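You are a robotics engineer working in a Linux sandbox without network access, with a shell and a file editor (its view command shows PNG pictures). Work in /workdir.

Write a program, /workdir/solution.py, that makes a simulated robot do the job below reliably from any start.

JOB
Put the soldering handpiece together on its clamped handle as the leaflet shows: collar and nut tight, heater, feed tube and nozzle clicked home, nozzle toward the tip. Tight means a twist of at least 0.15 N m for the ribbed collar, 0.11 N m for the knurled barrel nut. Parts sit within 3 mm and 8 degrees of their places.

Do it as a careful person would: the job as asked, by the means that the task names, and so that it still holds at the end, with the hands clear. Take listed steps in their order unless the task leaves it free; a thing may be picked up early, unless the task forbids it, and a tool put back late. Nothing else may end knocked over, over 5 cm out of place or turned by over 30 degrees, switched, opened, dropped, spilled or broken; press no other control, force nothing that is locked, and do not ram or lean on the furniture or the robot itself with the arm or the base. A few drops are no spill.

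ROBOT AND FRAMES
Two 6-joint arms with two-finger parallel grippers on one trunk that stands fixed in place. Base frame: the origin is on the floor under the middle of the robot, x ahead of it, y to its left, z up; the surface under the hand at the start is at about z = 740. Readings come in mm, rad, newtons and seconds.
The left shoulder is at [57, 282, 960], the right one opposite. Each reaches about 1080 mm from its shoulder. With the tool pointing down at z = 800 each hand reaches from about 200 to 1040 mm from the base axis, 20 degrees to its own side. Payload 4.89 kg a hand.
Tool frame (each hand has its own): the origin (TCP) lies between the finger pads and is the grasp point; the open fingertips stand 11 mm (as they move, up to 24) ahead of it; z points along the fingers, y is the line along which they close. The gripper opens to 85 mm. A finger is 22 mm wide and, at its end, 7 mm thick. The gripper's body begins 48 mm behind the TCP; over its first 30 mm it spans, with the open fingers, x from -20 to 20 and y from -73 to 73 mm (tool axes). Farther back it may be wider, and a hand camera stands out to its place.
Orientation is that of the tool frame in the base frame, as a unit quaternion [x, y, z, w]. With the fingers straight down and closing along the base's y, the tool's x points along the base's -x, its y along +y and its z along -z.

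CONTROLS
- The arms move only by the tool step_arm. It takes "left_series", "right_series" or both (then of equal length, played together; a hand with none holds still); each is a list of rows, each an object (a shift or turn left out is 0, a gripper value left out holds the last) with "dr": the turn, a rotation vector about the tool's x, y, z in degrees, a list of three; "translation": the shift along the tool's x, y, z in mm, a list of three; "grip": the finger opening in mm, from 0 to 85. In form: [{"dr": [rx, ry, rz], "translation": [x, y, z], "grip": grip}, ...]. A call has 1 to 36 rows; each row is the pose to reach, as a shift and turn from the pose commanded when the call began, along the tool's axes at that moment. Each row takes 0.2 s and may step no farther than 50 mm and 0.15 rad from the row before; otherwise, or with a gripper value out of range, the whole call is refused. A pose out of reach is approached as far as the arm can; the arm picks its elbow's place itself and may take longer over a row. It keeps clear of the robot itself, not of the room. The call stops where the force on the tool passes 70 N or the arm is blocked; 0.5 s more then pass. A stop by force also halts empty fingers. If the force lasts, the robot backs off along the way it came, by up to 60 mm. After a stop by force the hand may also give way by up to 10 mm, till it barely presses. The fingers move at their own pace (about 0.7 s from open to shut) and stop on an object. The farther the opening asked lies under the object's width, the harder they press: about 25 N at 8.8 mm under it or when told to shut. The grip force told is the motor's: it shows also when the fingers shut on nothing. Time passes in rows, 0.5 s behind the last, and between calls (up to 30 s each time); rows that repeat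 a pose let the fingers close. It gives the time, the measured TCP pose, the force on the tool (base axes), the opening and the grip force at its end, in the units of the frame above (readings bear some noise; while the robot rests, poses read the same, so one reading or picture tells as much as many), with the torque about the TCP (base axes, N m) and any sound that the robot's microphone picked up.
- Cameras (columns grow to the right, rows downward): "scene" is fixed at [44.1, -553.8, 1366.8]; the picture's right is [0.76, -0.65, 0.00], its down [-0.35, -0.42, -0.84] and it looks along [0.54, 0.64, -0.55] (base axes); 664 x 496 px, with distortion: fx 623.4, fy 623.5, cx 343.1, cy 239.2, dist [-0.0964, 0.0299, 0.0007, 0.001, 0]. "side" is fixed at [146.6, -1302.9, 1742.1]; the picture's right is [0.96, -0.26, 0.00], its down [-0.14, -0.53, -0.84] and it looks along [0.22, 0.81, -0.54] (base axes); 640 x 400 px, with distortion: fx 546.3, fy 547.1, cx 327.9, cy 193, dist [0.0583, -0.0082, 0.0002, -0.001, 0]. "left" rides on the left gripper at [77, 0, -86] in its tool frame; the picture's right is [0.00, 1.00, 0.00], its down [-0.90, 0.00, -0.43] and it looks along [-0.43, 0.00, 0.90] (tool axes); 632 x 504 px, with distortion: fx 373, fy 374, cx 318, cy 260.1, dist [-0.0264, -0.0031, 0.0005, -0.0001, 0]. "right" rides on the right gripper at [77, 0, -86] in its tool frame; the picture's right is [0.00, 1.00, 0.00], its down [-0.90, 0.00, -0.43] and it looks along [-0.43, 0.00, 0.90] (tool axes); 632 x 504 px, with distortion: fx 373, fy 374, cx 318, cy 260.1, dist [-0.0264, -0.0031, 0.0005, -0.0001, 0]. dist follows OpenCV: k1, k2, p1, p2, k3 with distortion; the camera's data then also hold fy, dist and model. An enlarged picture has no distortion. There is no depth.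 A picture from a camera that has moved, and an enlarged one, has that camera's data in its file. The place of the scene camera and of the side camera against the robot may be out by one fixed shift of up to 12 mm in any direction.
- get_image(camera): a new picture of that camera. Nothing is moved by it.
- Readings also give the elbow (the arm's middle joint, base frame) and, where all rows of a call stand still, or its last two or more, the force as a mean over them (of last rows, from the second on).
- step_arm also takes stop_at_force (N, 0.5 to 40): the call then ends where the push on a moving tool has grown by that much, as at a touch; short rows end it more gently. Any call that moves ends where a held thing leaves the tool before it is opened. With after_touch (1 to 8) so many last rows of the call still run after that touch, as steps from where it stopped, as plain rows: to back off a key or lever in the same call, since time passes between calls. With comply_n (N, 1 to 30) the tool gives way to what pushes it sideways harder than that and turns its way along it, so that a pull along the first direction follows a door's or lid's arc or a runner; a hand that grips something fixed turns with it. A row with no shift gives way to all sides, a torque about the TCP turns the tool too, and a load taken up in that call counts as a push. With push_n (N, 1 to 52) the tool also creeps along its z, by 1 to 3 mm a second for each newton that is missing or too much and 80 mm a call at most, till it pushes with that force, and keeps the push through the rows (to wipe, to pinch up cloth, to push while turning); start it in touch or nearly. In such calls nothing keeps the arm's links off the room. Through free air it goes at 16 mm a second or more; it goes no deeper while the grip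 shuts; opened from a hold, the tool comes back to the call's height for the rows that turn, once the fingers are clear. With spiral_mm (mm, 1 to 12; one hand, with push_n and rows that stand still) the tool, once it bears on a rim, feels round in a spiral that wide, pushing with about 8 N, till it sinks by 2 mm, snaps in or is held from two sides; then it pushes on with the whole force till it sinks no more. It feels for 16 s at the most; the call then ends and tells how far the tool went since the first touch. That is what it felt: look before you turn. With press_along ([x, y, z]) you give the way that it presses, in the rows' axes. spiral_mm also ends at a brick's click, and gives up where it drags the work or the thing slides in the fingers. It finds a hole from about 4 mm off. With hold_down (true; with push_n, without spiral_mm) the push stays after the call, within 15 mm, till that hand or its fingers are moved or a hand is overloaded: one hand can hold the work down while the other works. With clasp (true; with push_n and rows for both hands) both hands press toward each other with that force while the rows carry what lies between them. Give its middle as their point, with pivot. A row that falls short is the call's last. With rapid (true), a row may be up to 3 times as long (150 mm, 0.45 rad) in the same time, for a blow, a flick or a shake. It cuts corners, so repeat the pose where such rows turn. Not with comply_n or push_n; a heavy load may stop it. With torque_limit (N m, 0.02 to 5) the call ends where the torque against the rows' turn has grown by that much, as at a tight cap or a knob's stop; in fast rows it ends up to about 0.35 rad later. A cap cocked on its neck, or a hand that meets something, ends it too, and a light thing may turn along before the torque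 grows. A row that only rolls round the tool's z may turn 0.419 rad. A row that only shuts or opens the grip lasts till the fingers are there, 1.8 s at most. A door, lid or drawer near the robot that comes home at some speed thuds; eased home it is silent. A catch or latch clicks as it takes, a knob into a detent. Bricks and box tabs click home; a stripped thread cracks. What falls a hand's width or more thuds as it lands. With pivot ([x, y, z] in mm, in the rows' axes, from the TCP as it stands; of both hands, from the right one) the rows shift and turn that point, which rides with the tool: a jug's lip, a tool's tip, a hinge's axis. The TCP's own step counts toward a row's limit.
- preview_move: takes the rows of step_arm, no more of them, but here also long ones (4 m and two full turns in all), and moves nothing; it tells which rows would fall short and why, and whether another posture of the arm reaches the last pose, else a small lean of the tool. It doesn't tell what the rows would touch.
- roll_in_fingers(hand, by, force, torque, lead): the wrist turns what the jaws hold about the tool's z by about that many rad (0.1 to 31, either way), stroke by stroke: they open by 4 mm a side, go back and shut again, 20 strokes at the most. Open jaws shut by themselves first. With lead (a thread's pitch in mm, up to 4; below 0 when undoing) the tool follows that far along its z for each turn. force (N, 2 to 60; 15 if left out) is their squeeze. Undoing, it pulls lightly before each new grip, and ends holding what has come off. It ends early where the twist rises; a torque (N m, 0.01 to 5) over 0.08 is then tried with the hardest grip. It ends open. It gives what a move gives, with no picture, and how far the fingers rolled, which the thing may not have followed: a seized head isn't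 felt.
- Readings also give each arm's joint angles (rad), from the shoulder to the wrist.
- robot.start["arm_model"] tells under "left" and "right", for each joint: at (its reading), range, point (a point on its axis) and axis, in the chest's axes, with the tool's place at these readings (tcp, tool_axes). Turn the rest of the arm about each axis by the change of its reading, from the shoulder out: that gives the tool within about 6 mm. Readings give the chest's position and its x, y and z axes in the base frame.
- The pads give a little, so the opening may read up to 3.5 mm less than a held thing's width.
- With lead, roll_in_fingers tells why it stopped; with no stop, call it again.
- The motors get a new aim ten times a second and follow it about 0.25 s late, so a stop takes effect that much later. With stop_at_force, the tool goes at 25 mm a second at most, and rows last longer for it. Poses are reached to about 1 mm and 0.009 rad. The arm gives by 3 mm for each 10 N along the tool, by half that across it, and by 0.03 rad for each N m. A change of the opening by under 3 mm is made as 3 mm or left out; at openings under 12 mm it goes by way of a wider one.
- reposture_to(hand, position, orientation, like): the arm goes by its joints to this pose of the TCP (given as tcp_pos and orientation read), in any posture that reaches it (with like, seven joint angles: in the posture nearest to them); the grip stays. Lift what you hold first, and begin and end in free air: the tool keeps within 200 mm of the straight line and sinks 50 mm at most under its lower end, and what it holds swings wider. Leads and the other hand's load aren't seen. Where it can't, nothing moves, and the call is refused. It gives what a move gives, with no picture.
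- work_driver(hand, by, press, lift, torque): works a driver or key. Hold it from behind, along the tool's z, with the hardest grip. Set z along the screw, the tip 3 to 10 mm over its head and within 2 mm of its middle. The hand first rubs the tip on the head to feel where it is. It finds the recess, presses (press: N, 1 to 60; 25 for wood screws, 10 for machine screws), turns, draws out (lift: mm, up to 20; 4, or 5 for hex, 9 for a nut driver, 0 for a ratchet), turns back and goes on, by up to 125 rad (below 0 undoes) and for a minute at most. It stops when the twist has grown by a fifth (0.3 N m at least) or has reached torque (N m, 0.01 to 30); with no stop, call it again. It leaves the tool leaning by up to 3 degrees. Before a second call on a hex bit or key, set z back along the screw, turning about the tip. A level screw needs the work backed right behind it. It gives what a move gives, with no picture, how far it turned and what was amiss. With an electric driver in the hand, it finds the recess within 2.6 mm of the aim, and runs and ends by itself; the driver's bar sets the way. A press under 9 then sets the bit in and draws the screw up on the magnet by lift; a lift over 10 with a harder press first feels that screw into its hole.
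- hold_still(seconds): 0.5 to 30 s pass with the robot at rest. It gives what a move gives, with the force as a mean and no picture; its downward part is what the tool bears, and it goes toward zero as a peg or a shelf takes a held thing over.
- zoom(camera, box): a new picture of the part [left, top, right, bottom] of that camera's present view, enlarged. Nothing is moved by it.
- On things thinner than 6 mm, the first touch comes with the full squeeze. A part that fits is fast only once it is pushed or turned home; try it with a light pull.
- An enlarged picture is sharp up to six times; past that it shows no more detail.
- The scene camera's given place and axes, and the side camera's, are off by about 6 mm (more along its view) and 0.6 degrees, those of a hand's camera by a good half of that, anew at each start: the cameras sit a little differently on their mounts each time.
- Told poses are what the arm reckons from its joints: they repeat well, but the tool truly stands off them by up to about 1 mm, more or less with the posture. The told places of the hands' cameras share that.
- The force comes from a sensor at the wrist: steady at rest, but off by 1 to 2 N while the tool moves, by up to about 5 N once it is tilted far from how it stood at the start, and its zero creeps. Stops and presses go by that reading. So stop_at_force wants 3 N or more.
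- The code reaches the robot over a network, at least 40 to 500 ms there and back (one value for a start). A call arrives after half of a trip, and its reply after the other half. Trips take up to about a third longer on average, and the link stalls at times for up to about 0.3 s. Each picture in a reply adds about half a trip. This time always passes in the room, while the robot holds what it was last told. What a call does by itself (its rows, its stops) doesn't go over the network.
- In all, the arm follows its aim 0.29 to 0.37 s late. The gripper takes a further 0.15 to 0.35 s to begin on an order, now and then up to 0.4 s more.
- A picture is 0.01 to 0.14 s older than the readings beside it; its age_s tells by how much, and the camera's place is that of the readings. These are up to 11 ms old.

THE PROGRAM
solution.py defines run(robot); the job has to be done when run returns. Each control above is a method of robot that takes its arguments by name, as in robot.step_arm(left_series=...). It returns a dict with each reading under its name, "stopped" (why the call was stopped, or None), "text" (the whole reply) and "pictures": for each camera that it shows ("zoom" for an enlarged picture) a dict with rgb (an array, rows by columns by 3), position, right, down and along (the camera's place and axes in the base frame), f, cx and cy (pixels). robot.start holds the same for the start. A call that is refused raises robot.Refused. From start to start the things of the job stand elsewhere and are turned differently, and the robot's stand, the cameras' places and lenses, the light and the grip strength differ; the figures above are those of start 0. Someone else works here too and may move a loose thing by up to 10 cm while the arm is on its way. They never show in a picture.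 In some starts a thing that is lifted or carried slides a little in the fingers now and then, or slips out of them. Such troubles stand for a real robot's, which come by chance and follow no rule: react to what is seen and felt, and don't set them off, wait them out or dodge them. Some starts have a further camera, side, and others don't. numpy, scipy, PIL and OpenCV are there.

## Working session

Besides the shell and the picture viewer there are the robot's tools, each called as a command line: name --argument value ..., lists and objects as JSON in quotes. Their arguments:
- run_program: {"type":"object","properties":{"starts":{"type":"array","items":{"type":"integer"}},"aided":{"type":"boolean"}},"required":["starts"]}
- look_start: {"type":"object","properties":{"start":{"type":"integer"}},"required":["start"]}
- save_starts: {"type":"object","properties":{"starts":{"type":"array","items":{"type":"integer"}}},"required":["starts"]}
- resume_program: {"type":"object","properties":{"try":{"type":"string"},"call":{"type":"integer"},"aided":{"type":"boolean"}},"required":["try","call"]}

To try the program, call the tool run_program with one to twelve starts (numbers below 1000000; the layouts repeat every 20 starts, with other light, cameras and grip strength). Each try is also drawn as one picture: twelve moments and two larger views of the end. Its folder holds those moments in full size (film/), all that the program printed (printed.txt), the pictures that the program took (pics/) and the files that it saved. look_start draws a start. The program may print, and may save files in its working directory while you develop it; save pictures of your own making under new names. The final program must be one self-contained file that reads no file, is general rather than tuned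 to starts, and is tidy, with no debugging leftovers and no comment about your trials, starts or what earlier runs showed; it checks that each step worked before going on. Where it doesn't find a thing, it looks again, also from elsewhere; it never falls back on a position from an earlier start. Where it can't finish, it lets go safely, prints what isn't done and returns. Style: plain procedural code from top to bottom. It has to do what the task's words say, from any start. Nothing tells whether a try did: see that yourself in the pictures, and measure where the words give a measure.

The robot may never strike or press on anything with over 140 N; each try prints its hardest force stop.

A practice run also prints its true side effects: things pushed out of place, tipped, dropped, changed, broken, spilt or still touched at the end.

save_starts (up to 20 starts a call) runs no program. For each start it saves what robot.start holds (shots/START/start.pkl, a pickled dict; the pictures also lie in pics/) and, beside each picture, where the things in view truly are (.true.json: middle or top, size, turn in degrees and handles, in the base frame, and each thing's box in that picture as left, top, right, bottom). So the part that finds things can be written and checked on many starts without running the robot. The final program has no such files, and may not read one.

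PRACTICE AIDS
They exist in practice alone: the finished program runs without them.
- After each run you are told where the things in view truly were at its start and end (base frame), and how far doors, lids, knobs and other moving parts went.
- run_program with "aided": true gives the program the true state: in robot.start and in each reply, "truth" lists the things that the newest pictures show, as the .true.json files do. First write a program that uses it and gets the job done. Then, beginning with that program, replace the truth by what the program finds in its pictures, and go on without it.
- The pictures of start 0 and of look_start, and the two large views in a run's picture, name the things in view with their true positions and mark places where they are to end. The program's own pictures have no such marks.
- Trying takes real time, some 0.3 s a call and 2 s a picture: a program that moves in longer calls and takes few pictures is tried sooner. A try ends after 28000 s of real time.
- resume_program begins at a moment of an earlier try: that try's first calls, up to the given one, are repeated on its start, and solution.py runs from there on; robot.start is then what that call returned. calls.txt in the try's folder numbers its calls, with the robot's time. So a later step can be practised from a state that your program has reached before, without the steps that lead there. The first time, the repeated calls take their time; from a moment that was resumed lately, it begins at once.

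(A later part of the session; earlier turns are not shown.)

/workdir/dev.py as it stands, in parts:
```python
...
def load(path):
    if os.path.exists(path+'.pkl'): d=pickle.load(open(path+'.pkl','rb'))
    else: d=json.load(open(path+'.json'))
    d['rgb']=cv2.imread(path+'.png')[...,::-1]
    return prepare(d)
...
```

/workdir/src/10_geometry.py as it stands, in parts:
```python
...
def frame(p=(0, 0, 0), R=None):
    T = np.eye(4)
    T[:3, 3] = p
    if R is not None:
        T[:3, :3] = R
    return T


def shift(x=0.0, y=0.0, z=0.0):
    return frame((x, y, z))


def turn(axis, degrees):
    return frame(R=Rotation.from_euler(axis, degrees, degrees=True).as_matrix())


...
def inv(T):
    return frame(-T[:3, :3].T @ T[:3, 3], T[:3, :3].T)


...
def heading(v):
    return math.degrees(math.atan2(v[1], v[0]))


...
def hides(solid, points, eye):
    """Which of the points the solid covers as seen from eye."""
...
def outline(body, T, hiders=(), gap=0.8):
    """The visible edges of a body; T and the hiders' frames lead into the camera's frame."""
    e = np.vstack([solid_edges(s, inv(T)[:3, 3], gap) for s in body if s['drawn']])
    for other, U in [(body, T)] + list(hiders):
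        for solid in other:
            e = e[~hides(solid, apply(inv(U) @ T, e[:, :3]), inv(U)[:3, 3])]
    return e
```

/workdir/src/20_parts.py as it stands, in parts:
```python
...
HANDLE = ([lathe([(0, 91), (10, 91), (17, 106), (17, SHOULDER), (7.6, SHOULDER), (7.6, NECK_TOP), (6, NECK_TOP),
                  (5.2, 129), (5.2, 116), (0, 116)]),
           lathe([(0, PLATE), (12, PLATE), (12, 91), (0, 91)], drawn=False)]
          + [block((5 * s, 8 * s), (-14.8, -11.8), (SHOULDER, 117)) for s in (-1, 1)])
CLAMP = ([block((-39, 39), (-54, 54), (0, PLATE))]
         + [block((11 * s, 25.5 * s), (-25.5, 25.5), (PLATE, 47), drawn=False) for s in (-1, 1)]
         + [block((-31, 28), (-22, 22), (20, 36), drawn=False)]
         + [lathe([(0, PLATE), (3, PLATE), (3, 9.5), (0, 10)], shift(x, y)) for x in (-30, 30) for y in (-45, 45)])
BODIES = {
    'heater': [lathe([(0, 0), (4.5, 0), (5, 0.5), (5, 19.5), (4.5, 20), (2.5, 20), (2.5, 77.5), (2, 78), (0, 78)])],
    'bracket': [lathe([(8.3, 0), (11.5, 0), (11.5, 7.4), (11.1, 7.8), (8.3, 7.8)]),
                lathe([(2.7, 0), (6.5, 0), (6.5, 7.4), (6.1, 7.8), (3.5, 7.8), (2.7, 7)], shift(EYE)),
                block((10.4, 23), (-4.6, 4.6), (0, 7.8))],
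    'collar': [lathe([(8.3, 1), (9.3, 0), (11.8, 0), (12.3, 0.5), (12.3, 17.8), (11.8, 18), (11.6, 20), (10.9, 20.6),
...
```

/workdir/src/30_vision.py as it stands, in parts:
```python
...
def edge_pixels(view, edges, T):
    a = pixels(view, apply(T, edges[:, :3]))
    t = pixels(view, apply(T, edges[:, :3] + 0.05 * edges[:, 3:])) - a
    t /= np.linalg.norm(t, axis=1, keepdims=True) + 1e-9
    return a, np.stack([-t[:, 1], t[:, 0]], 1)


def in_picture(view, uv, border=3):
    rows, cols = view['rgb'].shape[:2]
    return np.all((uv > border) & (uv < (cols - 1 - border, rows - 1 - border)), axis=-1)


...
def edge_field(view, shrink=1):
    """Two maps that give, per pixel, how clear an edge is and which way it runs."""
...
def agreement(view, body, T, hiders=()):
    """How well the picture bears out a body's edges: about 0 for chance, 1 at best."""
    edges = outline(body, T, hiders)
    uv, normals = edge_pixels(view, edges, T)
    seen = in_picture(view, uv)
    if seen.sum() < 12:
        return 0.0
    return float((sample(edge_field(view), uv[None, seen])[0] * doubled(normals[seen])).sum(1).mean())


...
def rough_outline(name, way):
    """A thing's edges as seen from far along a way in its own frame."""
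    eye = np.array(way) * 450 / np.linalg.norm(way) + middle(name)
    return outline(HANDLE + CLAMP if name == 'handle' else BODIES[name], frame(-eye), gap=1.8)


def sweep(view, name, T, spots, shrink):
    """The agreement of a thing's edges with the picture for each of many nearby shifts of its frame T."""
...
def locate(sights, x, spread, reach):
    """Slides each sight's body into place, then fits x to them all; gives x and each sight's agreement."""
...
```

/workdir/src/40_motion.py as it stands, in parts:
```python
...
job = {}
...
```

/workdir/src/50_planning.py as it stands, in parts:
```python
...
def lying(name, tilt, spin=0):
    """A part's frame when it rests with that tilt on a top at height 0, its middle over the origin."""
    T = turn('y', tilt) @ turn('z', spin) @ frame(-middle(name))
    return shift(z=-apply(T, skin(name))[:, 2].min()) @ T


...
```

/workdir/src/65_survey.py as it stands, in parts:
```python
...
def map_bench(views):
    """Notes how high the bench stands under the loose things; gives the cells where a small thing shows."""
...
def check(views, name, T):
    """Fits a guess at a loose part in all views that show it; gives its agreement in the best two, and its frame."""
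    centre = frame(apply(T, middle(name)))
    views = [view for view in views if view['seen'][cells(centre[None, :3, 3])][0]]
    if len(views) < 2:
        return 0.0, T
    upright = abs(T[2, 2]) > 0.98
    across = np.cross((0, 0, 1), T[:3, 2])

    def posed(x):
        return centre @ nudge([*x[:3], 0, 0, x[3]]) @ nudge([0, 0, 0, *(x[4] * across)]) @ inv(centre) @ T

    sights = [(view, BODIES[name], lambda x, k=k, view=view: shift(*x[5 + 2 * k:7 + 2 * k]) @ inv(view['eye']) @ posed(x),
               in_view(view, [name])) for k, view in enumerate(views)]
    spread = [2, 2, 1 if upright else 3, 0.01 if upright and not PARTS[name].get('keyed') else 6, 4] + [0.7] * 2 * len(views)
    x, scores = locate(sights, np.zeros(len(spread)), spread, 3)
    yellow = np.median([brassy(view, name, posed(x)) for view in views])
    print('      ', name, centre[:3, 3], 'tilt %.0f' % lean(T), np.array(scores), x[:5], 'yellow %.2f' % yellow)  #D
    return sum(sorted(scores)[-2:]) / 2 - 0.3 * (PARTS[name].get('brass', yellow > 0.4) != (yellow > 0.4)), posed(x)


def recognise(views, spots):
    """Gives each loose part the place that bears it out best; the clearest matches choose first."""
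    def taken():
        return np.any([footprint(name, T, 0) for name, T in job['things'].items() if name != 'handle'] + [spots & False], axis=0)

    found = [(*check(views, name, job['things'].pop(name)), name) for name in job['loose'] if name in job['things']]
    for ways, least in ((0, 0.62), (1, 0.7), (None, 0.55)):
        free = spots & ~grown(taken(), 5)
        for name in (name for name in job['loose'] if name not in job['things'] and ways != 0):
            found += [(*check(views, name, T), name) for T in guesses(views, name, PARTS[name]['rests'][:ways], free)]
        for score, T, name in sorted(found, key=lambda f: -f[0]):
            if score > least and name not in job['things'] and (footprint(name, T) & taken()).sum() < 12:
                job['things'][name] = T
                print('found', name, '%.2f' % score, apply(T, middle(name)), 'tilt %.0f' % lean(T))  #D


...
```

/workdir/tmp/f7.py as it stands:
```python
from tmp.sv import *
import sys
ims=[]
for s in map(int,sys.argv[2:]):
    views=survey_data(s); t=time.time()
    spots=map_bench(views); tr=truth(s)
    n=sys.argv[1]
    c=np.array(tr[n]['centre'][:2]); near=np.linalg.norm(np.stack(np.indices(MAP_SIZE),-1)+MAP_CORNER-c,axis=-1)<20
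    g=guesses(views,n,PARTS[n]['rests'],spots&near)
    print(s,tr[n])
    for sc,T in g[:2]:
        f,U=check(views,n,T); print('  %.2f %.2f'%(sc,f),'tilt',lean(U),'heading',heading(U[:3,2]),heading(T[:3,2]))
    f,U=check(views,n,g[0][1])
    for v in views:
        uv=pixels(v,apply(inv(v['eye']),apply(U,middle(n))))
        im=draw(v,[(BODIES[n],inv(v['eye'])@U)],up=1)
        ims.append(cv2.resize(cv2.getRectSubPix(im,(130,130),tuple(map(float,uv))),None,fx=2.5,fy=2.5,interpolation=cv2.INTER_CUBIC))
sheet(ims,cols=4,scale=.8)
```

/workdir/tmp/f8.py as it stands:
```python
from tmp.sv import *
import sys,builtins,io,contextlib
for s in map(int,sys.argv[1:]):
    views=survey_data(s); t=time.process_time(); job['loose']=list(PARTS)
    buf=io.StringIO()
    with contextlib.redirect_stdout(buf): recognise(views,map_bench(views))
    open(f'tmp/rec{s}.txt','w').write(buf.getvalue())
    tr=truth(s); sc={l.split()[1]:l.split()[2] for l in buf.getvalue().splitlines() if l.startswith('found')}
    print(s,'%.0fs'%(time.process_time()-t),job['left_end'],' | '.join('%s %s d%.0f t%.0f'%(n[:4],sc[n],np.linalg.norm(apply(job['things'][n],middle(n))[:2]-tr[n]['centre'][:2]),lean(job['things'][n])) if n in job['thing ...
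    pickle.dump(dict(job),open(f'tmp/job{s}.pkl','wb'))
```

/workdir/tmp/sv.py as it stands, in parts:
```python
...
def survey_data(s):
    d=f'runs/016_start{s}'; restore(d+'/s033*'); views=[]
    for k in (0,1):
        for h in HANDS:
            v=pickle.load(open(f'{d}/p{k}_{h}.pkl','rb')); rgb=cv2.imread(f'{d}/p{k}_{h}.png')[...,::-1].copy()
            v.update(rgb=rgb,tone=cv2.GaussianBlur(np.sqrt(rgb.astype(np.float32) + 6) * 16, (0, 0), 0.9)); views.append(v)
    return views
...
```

View /workdir/tmp/m.png

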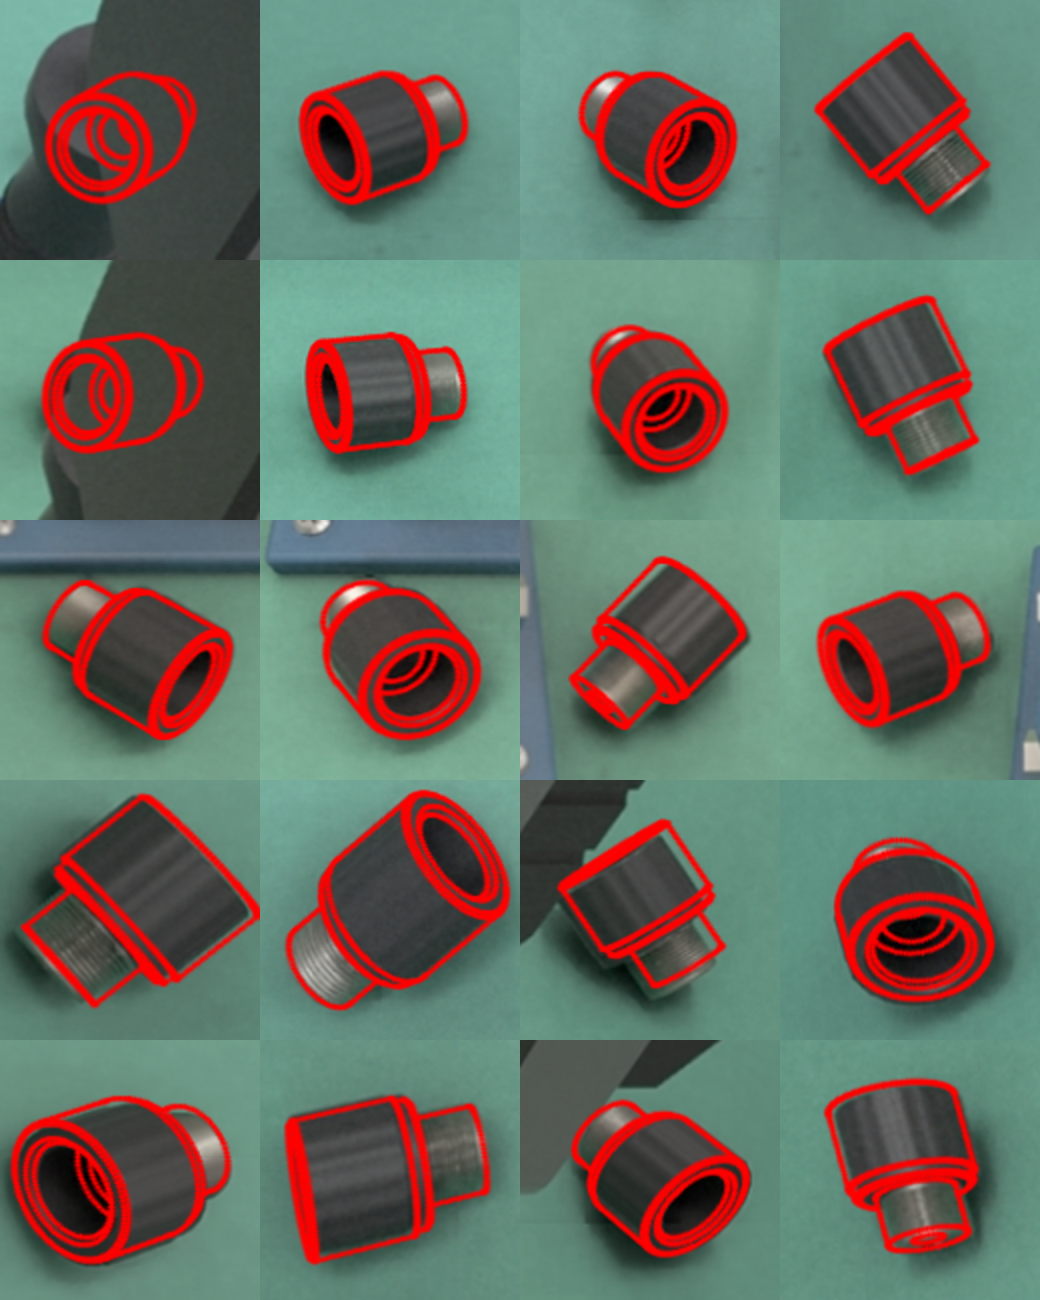

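```bash
cd /workdir; sed -i 's/for sc,T in g\[:2\]:/for T in g[:2]:/; s/%(sc,f)/%(0,f)/; s/g\[0\]\[1\]/g[0]/' tmp/f7.py; ./py tmp/f7.py collar 24 25 36 | cut -c1-200
```

```text
24 {'name': 'ribbed collar', 'centre': [670.0, 116.0, 753.0], 'size': [25.0, 25.0, 32.0], 'yaw': -105.0, 'tilt': 110, 'foot_top_z': [732.0, 773.0], 'box': [224, 264, 248, 293]}
       collar [674.   114.   753.03] tilt 110 [0.28 0.37 0.37] [ 1.86 -1.07  0.51  3.56  0.27] yellow 0.00
  0.00 0.37 tilt 110.2559200329532 heading -56.43869525588968 -59.99999999999999
       collar [668.   114.   753.03] tilt 110 [0.51 0.57 0.48] [ 1.07  0.4   0.12 -2.27 -1.94] yellow 0.07
  0.00 0.54 tilt 108.17726342647828 heading -152.26883750809455 -150.0
       collar [674.   114.   753.03] tilt 110 [0.28 0.37 0.37] [ 1.86 -1.07  0.51  3.56  0.27] yellow 0.00
25 {'name': 'ribbed collar', 'centre': [672.0, 74.0, 753.0], 'size': [25.0, 25.0, 32.0], 'yaw': 163.0, 'tilt': 110, 'foot_top_z': [734.0, 772.0], 'box': [165, 187, 193, 222]}
       collar [676.    70.   752.54] tilt 110 [0.29 0.   0.41 0.33] [ 0.37 -1.06  0.38 -2.6   1.71] yellow -0.00
  0.00 0.37 tilt 111.60569475804257 heading -77.59788758648243 -75.00000000000003
       collar [674.    78.   752.18] tilt 90 [0.29 0.53 0.31 0.4 ] [1.61 0.42 0.65 2.72 0.14] yellow -0.01
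  0.00 0.47 tilt 90.13997591277081 heading 107.72076973096102 105.00000000000001
       collar [676.    70.   752.54] tilt 110 [0.29 0.   0.41 0.33] [ 0.37 -1.06  0.38 -2.6   1.71] yellow -0.00
36 {'name': 'ribbed collar', 'centre': [436.0, -74.0, 753.0], 'size': [25.0, 25.0, 32.0], 'yaw': 90.0, 'tilt': 110, 'foot_top_z': [734.0, 771.0]}
       collar [434.   -76.   752.77] tilt 110 [0.62 0.58 0.65 0.6 ] [ 0.85  0.52 -2.08 -1.64 -0.19] yellow 0.09
  0.00 0.63 tilt 109.82242232298779 heading 73.36110380954061 75.0
       collar [438.   -82.   752.77] tilt 110 [0.26 0.4  0.29 0.26] [-0.31  0.88 -2.37 -1.38 -2.99] yellow 0.04
  0.00 0.35 tilt 107.18893885658693 heading -16.377120002109063 -15.000000000000002
       collar [434.   -76.   752.77] tilt 110 [0.62 0.58 0.65 0.6 ] [ 0.85  0.52 -2.08 -1.64 -0.19] yellow 0.09
```

View /workdir/tmp/m.png

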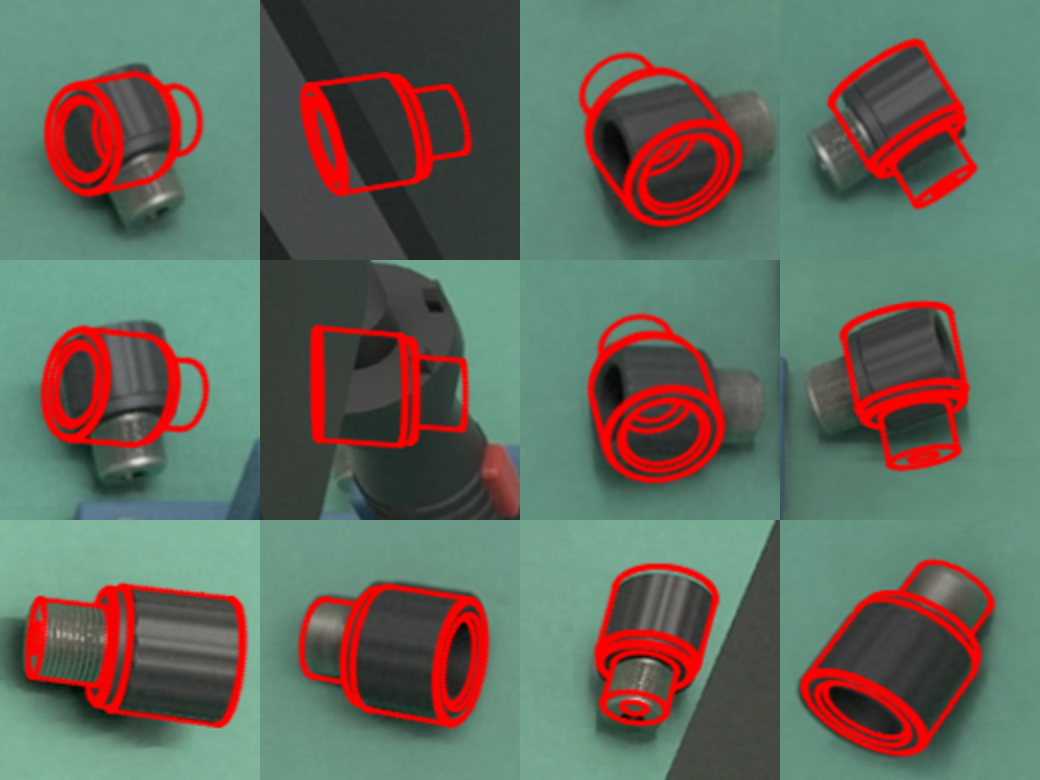

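```bash
cd /workdir; python3 - <<'EOF'
p='src/10_geometry.py'; s=open(p).read()
s+='''

def contour(body, T, edges):
    """The edges along a body's silhouette, with every fourth of the others."""
    eye = inv(T)[:3, 3]
    way = (edges[:, :3] - eye) / np.linalg.norm(edges[:, :3] - eye, axis=1, keepdims=True)
    aside = np.cross(way, edges[:, 3:])
    aside *= 0.4 / (np.linalg.norm(aside, axis=1, keepdims=True) + 1e-9)
    covered = [np.any([hides(solid, edges[:, :3] + 100 * way + s * aside, eye) for solid in body], axis=0) for s in (-1, 1)]
    return edges[~np.all(covered, axis=0) | (np.arange(len(edges)) % 4 == 0)]
'''
open(p,'w').write(s)
p='src/30_vision.py'; s=open(p).read()
s=s.replace('''    edges = outline(body, T, hiders)
    uv, normals = edge_pixels(view, edges, T)
    seen = in_picture(view, uv)
    if seen.sum() < 12:
        return 0.0
''','''    edges = contour(body, T, outline(body, T, hiders))
    uv, normals = edge_pixels(view, edges, T)
    seen = in_picture(view, uv)
    if seen.sum() < 12:
        return 0.0
''')
s=s.replace('''    return outline(HANDLE + CLAMP if name == 'handle' else BODIES[name], frame(-eye), gap=1.8)''','''    if name == 'handle':
        return outline(HANDLE + CLAMP, frame(-eye), gap=1.8)
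    return contour(BODIES[name], frame(-eye), outline(BODIES[name], frame(-eye), gap=1.5))''')
open(p,'w').write(s)
EOF
export OMP_NUM_THREADS=1; (./py tmp/f8.py 20 23 24 25 26 28 > tmp/o1.txt 2>&1 &  ./py tmp/f8.py 31 32 34 35 36 > tmp/o2.txt 2>&1; wait); cat tmp/o1.txt tmp/o2.txt
```

```text
20 52s 589 heat 0.80 d1 t0 | brac 0.82 d10 t0 | coll 0.81 d2 t110 | spac 0.93 d2 t0 | tip 0.76 d1 t0 | barr 0.90 d1 t0 | nut 0.93 d2 t0 | tube 0.79 d2 t0 | nozz 0.74 d8 t0
23 22s 599 heat 0.80 d3 t0 | brac 0.80 d10 t0 | coll 0.85 d1 t110 | spac 0.93 d1 t0 | tip 0.75 d3 t0 | barr 0.86 d2 t0 | nut 0.94 d1 t0 | tube 0.76 d1 t0 | nozz 0.71 d8 t0
24 39s 584 heat 0.78 d1 t0 | brac 0.78 d13 t0 | coll 0.61 d2 t108 | spac 0.92 d1 t0 | tip 0.74 d1 t0 | barr 0.86 d1 t0 | nut 0.90 d1 t0 | tube 0.77 d1 t0 | nozz 0.71 d8 t0
25 47s 584 heat 0.80 d2 t0 | brac 0.82 d10 t0 | collar MISSING | spac 0.93 d2 t0 | tip 0.75 d2 t0 | barr 0.91 d1 t0 | nut 0.93 d2 t0 | tube 0.78 d2 t0 | nozz 0.73 d6 t0
26 43s 587 heat 0.75 d1 t0 | brac 0.78 d12 t0 | coll 0.79 d1 t109 | spac 0.92 d1 t0 | tip 0.72 d1 t0 | barr 0.88 d1 t0 | nut 0.97 d1 t0 | tube 0.77 d1 t0 | nozz 0.69 d8 t0
28 37s 599 heat 0.77 d1 t0 | brac 0.81 d11 t0 | coll 0.75 d2 t109 | spac 0.92 d2 t0 | tip 0.75 d1 t0 | barr 0.67 d3 t91 | nut 0.91 d1 t0 | tube 0.76 d2 t0 | nozz 0.72 d7 t0
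31 51s 599 heat 0.77 d6 t0 | brac 0.82 d14 t0 | coll 0.85 d1 t110 | spac 0.92 d6 t0 | tip 0.70 d6 t0 | barr 0.91 d1 t0 | nut 0.92 d3 t0 | tube 0.77 d0 t0 | nozz 0.73 d8 t0
32 21s 584 heat 0.73 d2 t0 | brac 0.77 d14 t0 | coll 0.81 d2 t110 | spac 0.89 d2 t0 | tip 0.74 d2 t0 | barr 0.88 d3 t0 | nut 0.91 d2 t0 | tube 0.78 d3 t0 | nozz 0.71 d8 t0
34 29s 590 heat 0.79 d1 t0 | brac 0.77 d11 t0 | coll 0.80 d1 t110 | spac 0.88 d2 t0 | tip 0.74 d1 t0 | barr 0.87 d1 t0 | nut 0.92 d1 t0 | tube 0.77 d0 t0 | nozz 0.73 d9 t0
35 39s 590 heat 0.76 d1 t0 | brac 0.83 d13 t0 | coll 0.78 d1 t109 | spac 0.93 d1 t0 | tip 0.74 d1 t0 | barr 0.88 d1 t0 | nut 0.93 d1 t0 | tube 0.77 d0 t0 | nozz 0.69 d9 t0
36 41s 599 heat 0.72 d0 t0 | brac 0.80 d12 t0 | coll 0.71 d2 t110 | spac 0.91 d1 t0 | tip 0.75 d1 t0 | barr 0.88 d0 t0 | nut 0.92 d1 t0 | tube 0.75 d0 t0 | nozz 0.72 d9 t0
```

```bash
cd /workdir; grep -h collar tmp/rec24.txt tmp/rec25.txt; ./py tmp/f7.py collar 24 25 | cut -c1-200
```

```text
       collar [668.   114.   753.03] tilt 110 [0.59 0.61 0.6 ] [ 1.07  0.4   0.12 -2.27 -1.94] yellow 0.07
       collar [618.    32.   753.03] tilt 110 [ 0.25  0.36 -0.02  0.25] [-0.18 -0.15 -0.48  3.84  2.04] yellow 0.69
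       collar [608.   242.   761.03] tilt 110 [0.34 0.44 0.1  0.1 ] [ 3.14  2.6  -3.5  -2.2  -2.15] yellow 0.27
       collar [622.    46.   753.03] tilt 110 [0.05 0.19 0.22 0.38] [ 0.05 -1.62  3.53  2.   -3.32] yellow 0.64
       collar [622.    34.   755.96] tilt 0 [0.43 0.39 0.62 0.64] [-0.85  0.94 -2.33 -0.    0.  ] yellow 0.69
       collar [668.   114.   753.03] tilt 110 [0.59 0.61 0.6 ] [ 1.07  0.4   0.12 -2.27 -1.94] yellow 0.07
       collar [668.   114.   752.66] tilt 90 [0.31 0.3  0.51] [-0.41  0.45 -0.93  5.41  4.84] yellow 0.08
       collar [676.   114.   753.03] tilt 110 [0.21 0.42 0.38] [-0.05 -1.06  0.63  3.27  0.43] yellow 0.00
       collar [668.   116.   753.03] tilt 110 [0.29 0.51 0.39] [ 2.45 -0.   -4.71  9.39 -2.38] yellow 0.04
       collar [622.    34.   753.03] tilt 110 [0.25 0.11 0.17 0.52] [-0.54  1.91 -3.93  4.01  0.18] yellow 0.66
       collar [622.    34.   752.66] tilt 90 [ 0.06 -0.06  0.45  0.27] [-0.66  2.29  2.78  3.87  0.62] yellow 0.68
found collar 0.61 [669.07 114.4  753.15] tilt 108
       collar [670.    72.   752.54] tilt 110 [0.46 0.42 0.45 0.47] [ 1.18 -0.77  1.04  2.76 -3.62] yellow 0.02
       collar [ 422.   -222.    752.54] tilt 110 [0.31 0.53 0.03] [-0.15 -0.73 -0.15  1.35 -1.12] yellow 0.60
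       collar [656.   242.   760.54] tilt 110 [0.32 0.4  0.1  0.17] [ 4.47  2.53 -4.43 -2.21 -1.93] yellow 0.23
       collar [586.   130.   752.54] tilt 110 [ 0.   -0.07  0.06  0.67] [-1.01  0.41  0.91  1.67 -1.32] yellow 0.06
       collar [ 428.   -226.    755.48] tilt 0 [0.72 0.57 0.49] [ 0.15  1.05 -2.34  0.    0.  ] yellow 0.61
       collar [670.    72.   752.54] tilt 110 [0.46 0.42 0.45 0.47] [ 1.18 -0.77  1.04  2.76 -3.62] yellow 0.02
       collar [ 428.   -226.    752.18] tilt 90 [0.3  0.61 0.19] [-1.68 -2.75 -3.11 -3.3  -1.94] yellow 0.64
       collar [676.    70.   752.54] tilt 110 [0.2  0.   0.46 0.32] [ 0.37 -1.06  0.38 -2.6   1.71] yellow -0.00
       collar [676.    76.   752.54] tilt 110 [0.28 0.33 0.34 0.42] [ 0.15  0.61 -3.02  6.67  0.41] yellow -0.01
       collar [676.    78.   752.18] tilt 90 [0.15 0.07 0.42 0.48] [ 0.13  0.93 -0.89  1.49  5.61] yellow -0.01
       collar [ 428.   -226.    752.54] tilt 110 [0.33 0.49 0.33] [ 0.25 -1.33 -1.73 -0.91  5.02] yellow 0.63
24 {'name': 'ribbed collar', 'centre': [670.0, 116.0, 753.0], 'size': [25.0, 25.0, 32.0], 'yaw': -105.0, 'tilt': 110, 'foot_top_z': [732.0, 773.0], 'box': [224, 264, 248, 293]}
       collar [668.   114.   753.03] tilt 110 [0.59 0.61 0.6 ] [ 1.07  0.4   0.12 -2.27 -1.94] yellow 0.07
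  0.00 0.61 tilt 108.17726342647828 heading -152.26883750809455 -150.0
       collar [668.   114.   752.66] tilt 90 [0.31 0.3  0.51] [-0.41  0.45 -0.93  5.41  4.84] yellow 0.08
  0.00 0.41 tilt 94.8358897073957 heading -144.58547752741083 -150.0
       collar [668.   114.   753.03] tilt 110 [0.59 0.61 0.6 ] [ 1.07  0.4   0.12 -2.27 -1.94] yellow 0.07
25 {'name': 'ribbed collar', 'centre': [672.0, 74.0, 753.0], 'size': [25.0, 25.0, 32.0], 'yaw': 163.0, 'tilt': 110, 'foot_top_z': [734.0, 772.0], 'box': [165, 187, 193, 222]}
       collar [670.    74.   752.54] tilt 110 [0.67 0.22 0.7  0.58] [ 0.4  -1.52  0.29 -5.14 -1.2 ] yellow 0.03
  0.00 0.69 tilt 108.87214407984254 heading -170.14441669899796 -165.0
       collar [676.    70.   752.54] tilt 110 [0.2  0.   0.46 0.32] [ 0.37 -1.06  0.38 -2.6   1.71] yellow -0.00
  0.00 0.39 tilt 111.60569475804257 heading -77.59788758648243 -75.00000000000003
       collar [670.    74.   752.54] tilt 110 [0.67 0.22 0.7  0.58] [ 0.4  -1.52  0.29 -5.14 -1.2 ] yellow 0.03
```

View /workdir/tmp/m.png

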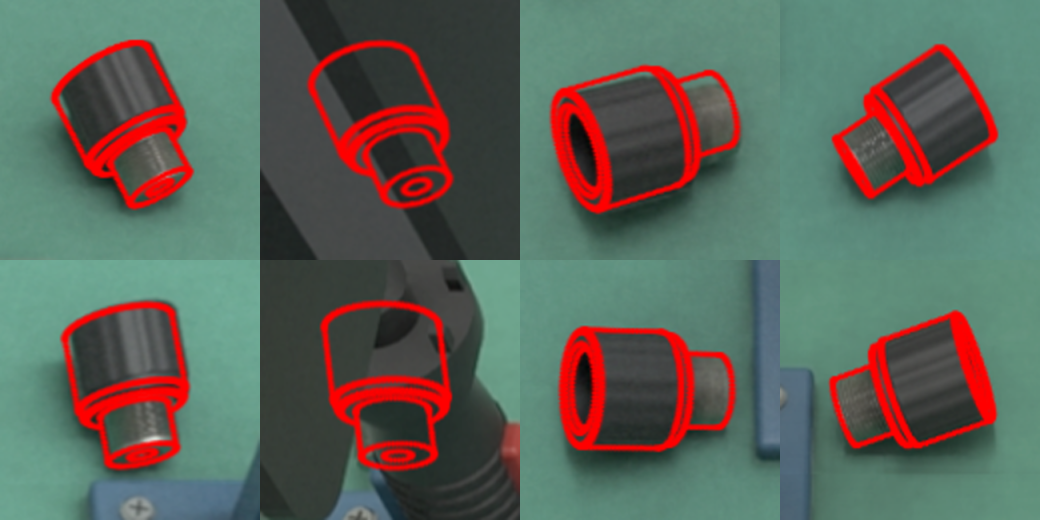

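```bash
cd /workdir; python3 - <<'EOF'
p='src/30_vision.py'; s=open(p).read()
s=s.replace('''    edges = outline(body, T, hiders)
    field = edge_field(view, shrink)''','''    edges = contour(body, T, outline(body, T, hiders))
    field = edge_field(view, shrink)''')
open(p,'w').write(s)
p='src/65_survey.py'; s=open(p).read()
s=s.replace('''+ [0.7] * 2 * len(views)
    x, scores = locate(sights, np.zeros(len(spread)), spread, 3)
''','''+ [1.2] * 2 * len(views)
    x, scores = locate(sights, np.zeros(len(spread)), spread, 4)
    if not upright and 0.7 < sum(sorted(scores)[-2:]) < 1.5:
        x, scores = locate(sights, x, spread, 3)
''')
s=s.replace("(1, 0.7), (None, 0.55)","(1, 0.68), (None, 0.55)")
open(p,'w').write(s)
EOF
export OMP_NUM_THREADS=1; (./py tmp/f8.py 20 23 24 25 26 28 > tmp/o1.txt 2>&1 &  ./py tmp/f8.py 31 32 34 35 36 > tmp/o2.txt 2>&1; wait); cat tmp/o1.txt tmp/o2.txt; python3 - <<'EOF'
import glob,re
import numpy as np
# best false score per part
for n in 'heater bracket collar spacer tip barrel nut tube nozzle'.split():
    out=[]
    for f in sorted(glob.glob('/workdir/tmp/rec*.txt')):
        L=open(f).read().splitlines()
        fd=[l for l in L if l.startswith('found '+n)]
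        if not fd: continue
        c=np.array(re.search(r'\[(.*?)\]',fd[0]).group(1).split(),float)
        best=0
        for l in L:
            if l.strip().startswith(n+' '):
                a=re.findall(r'\[(.*?)\]',l); p=np.array(a[0].split(),float); sc=np.sort(np.array(a[1].split(),float))[-2:].mean()
                y=float(l.split()[-1])
                if n in('spacer','nut') and y<.4 or n=='collar' and y>.4: sc-=.3
                if np.linalg.norm(p-c)>12: best=max(best,sc)
        out.append(round(best,2))
    print(n,[float(o) for o in out])
EOF
```

```text
20 53s 589 heat 0.80 d1 t0 | brac 0.82 d10 t0 | coll 0.81 d2 t110 | spac 0.93 d2 t0 | tip 0.76 d1 t0 | barr 0.90 d1 t0 | nut 0.93 d2 t0 | tube 0.79 d2 t0 | nozz 0.74 d8 t0
23 31s 599 heat 0.79 d3 t0 | brac 0.80 d10 t0 | coll 0.86 d1 t110 | spac 0.93 d1 t0 | tip 0.75 d2 t0 | barr 0.86 d2 t0 | nut 0.94 d1 t0 | tube 0.76 d1 t0 | nozz 0.71 d8 t0
24 55s 584 heat 0.78 d1 t0 | brac 0.78 d13 t0 | coll 0.66 d1 t109 | spac 0.92 d1 t0 | tip 0.74 d1 t0 | barr 0.86 d1 t0 | nut 0.90 d1 t0 | tube 0.78 d1 t0 | nozz 0.71 d8 t0
25 56s 584 heat 0.80 d2 t0 | brac 0.82 d10 t0 | collar MISSING | spac 0.93 d2 t0 | tip 0.75 d2 t0 | barr 0.91 d1 t0 | nut 0.93 d2 t0 | tube 0.78 d2 t0 | nozz 0.73 d7 t0
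26 30s 587 heat 0.75 d1 t0 | brac 0.78 d12 t0 | coll 0.79 d1 t109 | spac 0.92 d1 t0 | tip 0.72 d0 t0 | barr 0.88 d1 t0 | nut 0.97 d1 t0 | tube 0.77 d1 t0 | nozz 0.69 d8 t0
28 35s 599 heat 0.77 d1 t0 | brac 0.81 d11 t0 | coll 0.75 d2 t109 | spac 0.92 d2 t0 | tip 0.75 d1 t0 | barr 0.72 d1 t95 | nut 0.91 d1 t0 | tube 0.76 d1 t0 | nozz 0.72 d7 t0
31 51s 599 heat 0.78 d5 t0 | brac 0.82 d14 t0 | coll 0.87 d1 t110 | spac 0.92 d4 t0 | tip 0.72 d4 t0 | barr 0.91 d2 t0 | nut 0.92 d3 t0 | tube 0.77 d1 t0 | nozz 0.74 d8 t0
32 31s 584 heat 0.73 d2 t0 | brac 0.77 d14 t0 | coll 0.82 d2 t110 | spac 0.88 d2 t0 | tip 0.74 d2 t0 | barr 0.88 d3 t0 | nut 0.91 d2 t0 | tube 0.78 d3 t0 | nozz 0.71 d8 t0
34 41s 590 heat 0.79 d1 t0 | brac 0.77 d12 t0 | coll 0.79 d2 t110 | spac 0.88 d1 t0 | tip 0.74 d1 t0 | barr 0.87 d1 t0 | nut 0.92 d1 t0 | tube 0.77 d0 t0 | nozz 0.73 d9 t0
35 28s 590 heat 0.76 d1 t0 | brac 0.83 d13 t0 | coll 0.78 d1 t109 | spac 0.93 d1 t0 | tip 0.74 d1 t0 | barr 0.88 d1 t0 | nut 0.93 d1 t0 | tube 0.77 d0 t0 | nozz 0.69 d9 t0
36 41s 599 heat 0.74 d1 t0 | brac 0.80 d11 t0 | coll 0.70 d2 t110 | spac 0.91 d1 t0 | tip 0.75 d1 t0 | barr 0.88 d0 t0 | nut 0.92 d1 t0 | tube 0.75 d1 t0 | nozz 0.72 d8 t0
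heater [0.43, 0.46, 0.42, 0.52, 0.46, 0.44, 0.44, 0.52, 0.44, 0.48, 0.48]
bracket [0.43, 0.43, 0.46, 0.39, 0.38, 0.43, 0.45, 0.48, 0.42, 0.43, 0.42]
collar [0.42, 0.4, 0.38, 0.34, 0.4, 0.48, 0.29, 0.12, 0.47, 0.32]
spacer [0.39, 0.44, 0.44, 0.44, 0.4, 0.63, 0.51, 0.38, 0.44, 0.65, 0.37]
tip [0.52, 0.54, 0.57, 0.51, 0.42, 0.66, 0.5, 0.45, 0.64, 0.46, 0.55]
barrel [0.58, 0.47, 0.46, 0.46, 0.46, 0.62, 0.5, 0.5, 0.57, 0.46, 0.5]
nut [0.36, 0.48, 0.34, 0.47, 0.38, 0.44, 0.36, 0.51, 0.29, 0.34, 0.47]
tube [0.42, 0.46, 0.46, 0.5, 0.45, 0.4, 0.44, 0.47, 0.41, 0.42, 0.36]
nozzle [0.48, 0.49, 0.5, 0.39, 0.5, 0.52, 0.48, 0.56, 0.52, 0.51, 0.63]
```

```bash
cd /workdir; grep -h collar tmp/rec25.txt | head -6; cat > tmp/f9.py <<'EOF'
from tmp.sv import *
s=25;n='collar'
views=survey_data(s); spots=map_bench(views)
job['things']=pickle.load(open('tmp/job25.pkl','rb'))['things']
for xy in ((670,72),(670,74),(672,74)):
  for yaw in (-150,-165,180):
    T=shift(*xy,job['table'])@turn('z',yaw)@lying(n,110)
    print(xy,yaw,[round(float(sweep(v,n,turn('z',yaw)@lying(n,110),np.array([[*xy,job['table']]]),3)[0]),2) for v in views]); f,U=check(views,n,T); print('   ->',heading(U[:3,2]))
EOF
./py tmp/f9.py
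```

```text
       collar [670.    72.   752.54] tilt 110 [0.5  0.36 0.53 0.48] [ 0.97 -0.07  0.71  0.97 -3.55] yellow 0.02
       collar [ 422.   -222.    752.54] tilt 110 [0.35 0.5  0.43] [ 1.04 -3.67 -3.85 -5.29 -2.73] yellow 0.60
       collar [656.   242.   760.54] tilt 110 [0.35 0.4  0.16 0.32] [ 4.49  0.97 -7.14 -4.75  1.69] yellow 0.37
       collar [586.   130.   752.54] tilt 110 [ 0.01 -0.07  0.05  0.62] [-0.95  0.41  0.97  1.54 -1.15] yellow 0.05
       collar [ 428.   -226.    755.48] tilt 0 [0.73 0.57 0.51] [ 0.33  1.03 -1.85  0.    0.  ] yellow 0.60
       collar [670.    72.   752.54] tilt 110 [0.5  0.36 0.53 0.48] [ 0.97 -0.07  0.71  0.97 -3.55] yellow 0.02
(670, 72) -150 [0.16, 0.04, 0.42, 0.01]
       collar [670.    72.   752.54] tilt 110 [0.34 0.   0.41 0.09] [ 1.6   0.13 -1.62 -0.83  0.74] yellow 0.02
   -> -150.82913640454046
(670, 72) -165 [0.39, -0.02, 0.51, 0.42]
       collar [670.    72.   752.54] tilt 110 [0.51 0.41 0.53 0.49] [ 0.97  0.    0.74  0.57 -4.39] yellow 0.03
   -> -164.42578861108507
(670, 72) 180 [0.39, 0.03, 0.44, 0.38]
       collar [670.    72.   752.54] tilt 110 [0.66 0.61 0.68 0.59] [ 1.23 -0.81 -0.94 10.12 -0.95] yellow 0.02
   -> -169.87616918016536
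(670, 74) -150 [0.21, -0.06, 0.39, 0.05]
       collar [670.    74.   752.54] tilt 110 [0.36 0.67 0.4  0.05] [ 1.58 -1.55 -1.37 -0.38  0.38] yellow 0.02
   -> -150.38011490323655
(670, 74) -165 [0.33, 0.01, 0.54, 0.4]
       collar [670.    74.   752.54] tilt 110 [0.67 0.11 0.69 0.59] [-0.23 -0.37 -1.11 -4.99 -0.95] yellow 0.02
   -> -169.99459903371465
(670, 74) 180 [0.35, -0.07, 0.52, 0.34]
       collar [670.    74.   752.54] tilt 110 [0.67 0.3  0.69 0.58] [ 0.34 -1.3   0.3  10.   -1.09] yellow 0.03
   -> -169.99856312602492
(672, 74) -150 [0.32, -0.06, 0.3, 0.08]
       collar [672.    74.   752.54] tilt 110 [0.35 0.68 0.42 0.09] [-0.15 -1.71 -1.75 -1.56  0.23] yellow 0.02
   -> -151.55970735254942
(672, 74) -165 [0.32, -0.01, 0.36, 0.42]
       collar [672.    74.   752.54] tilt 110 [0.66 0.58 0.68 0.59] [-0.43 -2.49 -1.38 -4.89 -0.89] yellow 0.02
   -> -169.8937221871244
(672, 74) 180 [0.36, -0.09, 0.37, 0.25]
       collar [672.    74.   752.54] tilt 110 [0.67 0.14 0.69 0.59] [-2.21 -0.74 -0.36  9.94 -1.05] yellow 0.03
   -> -170.06057633241642
```

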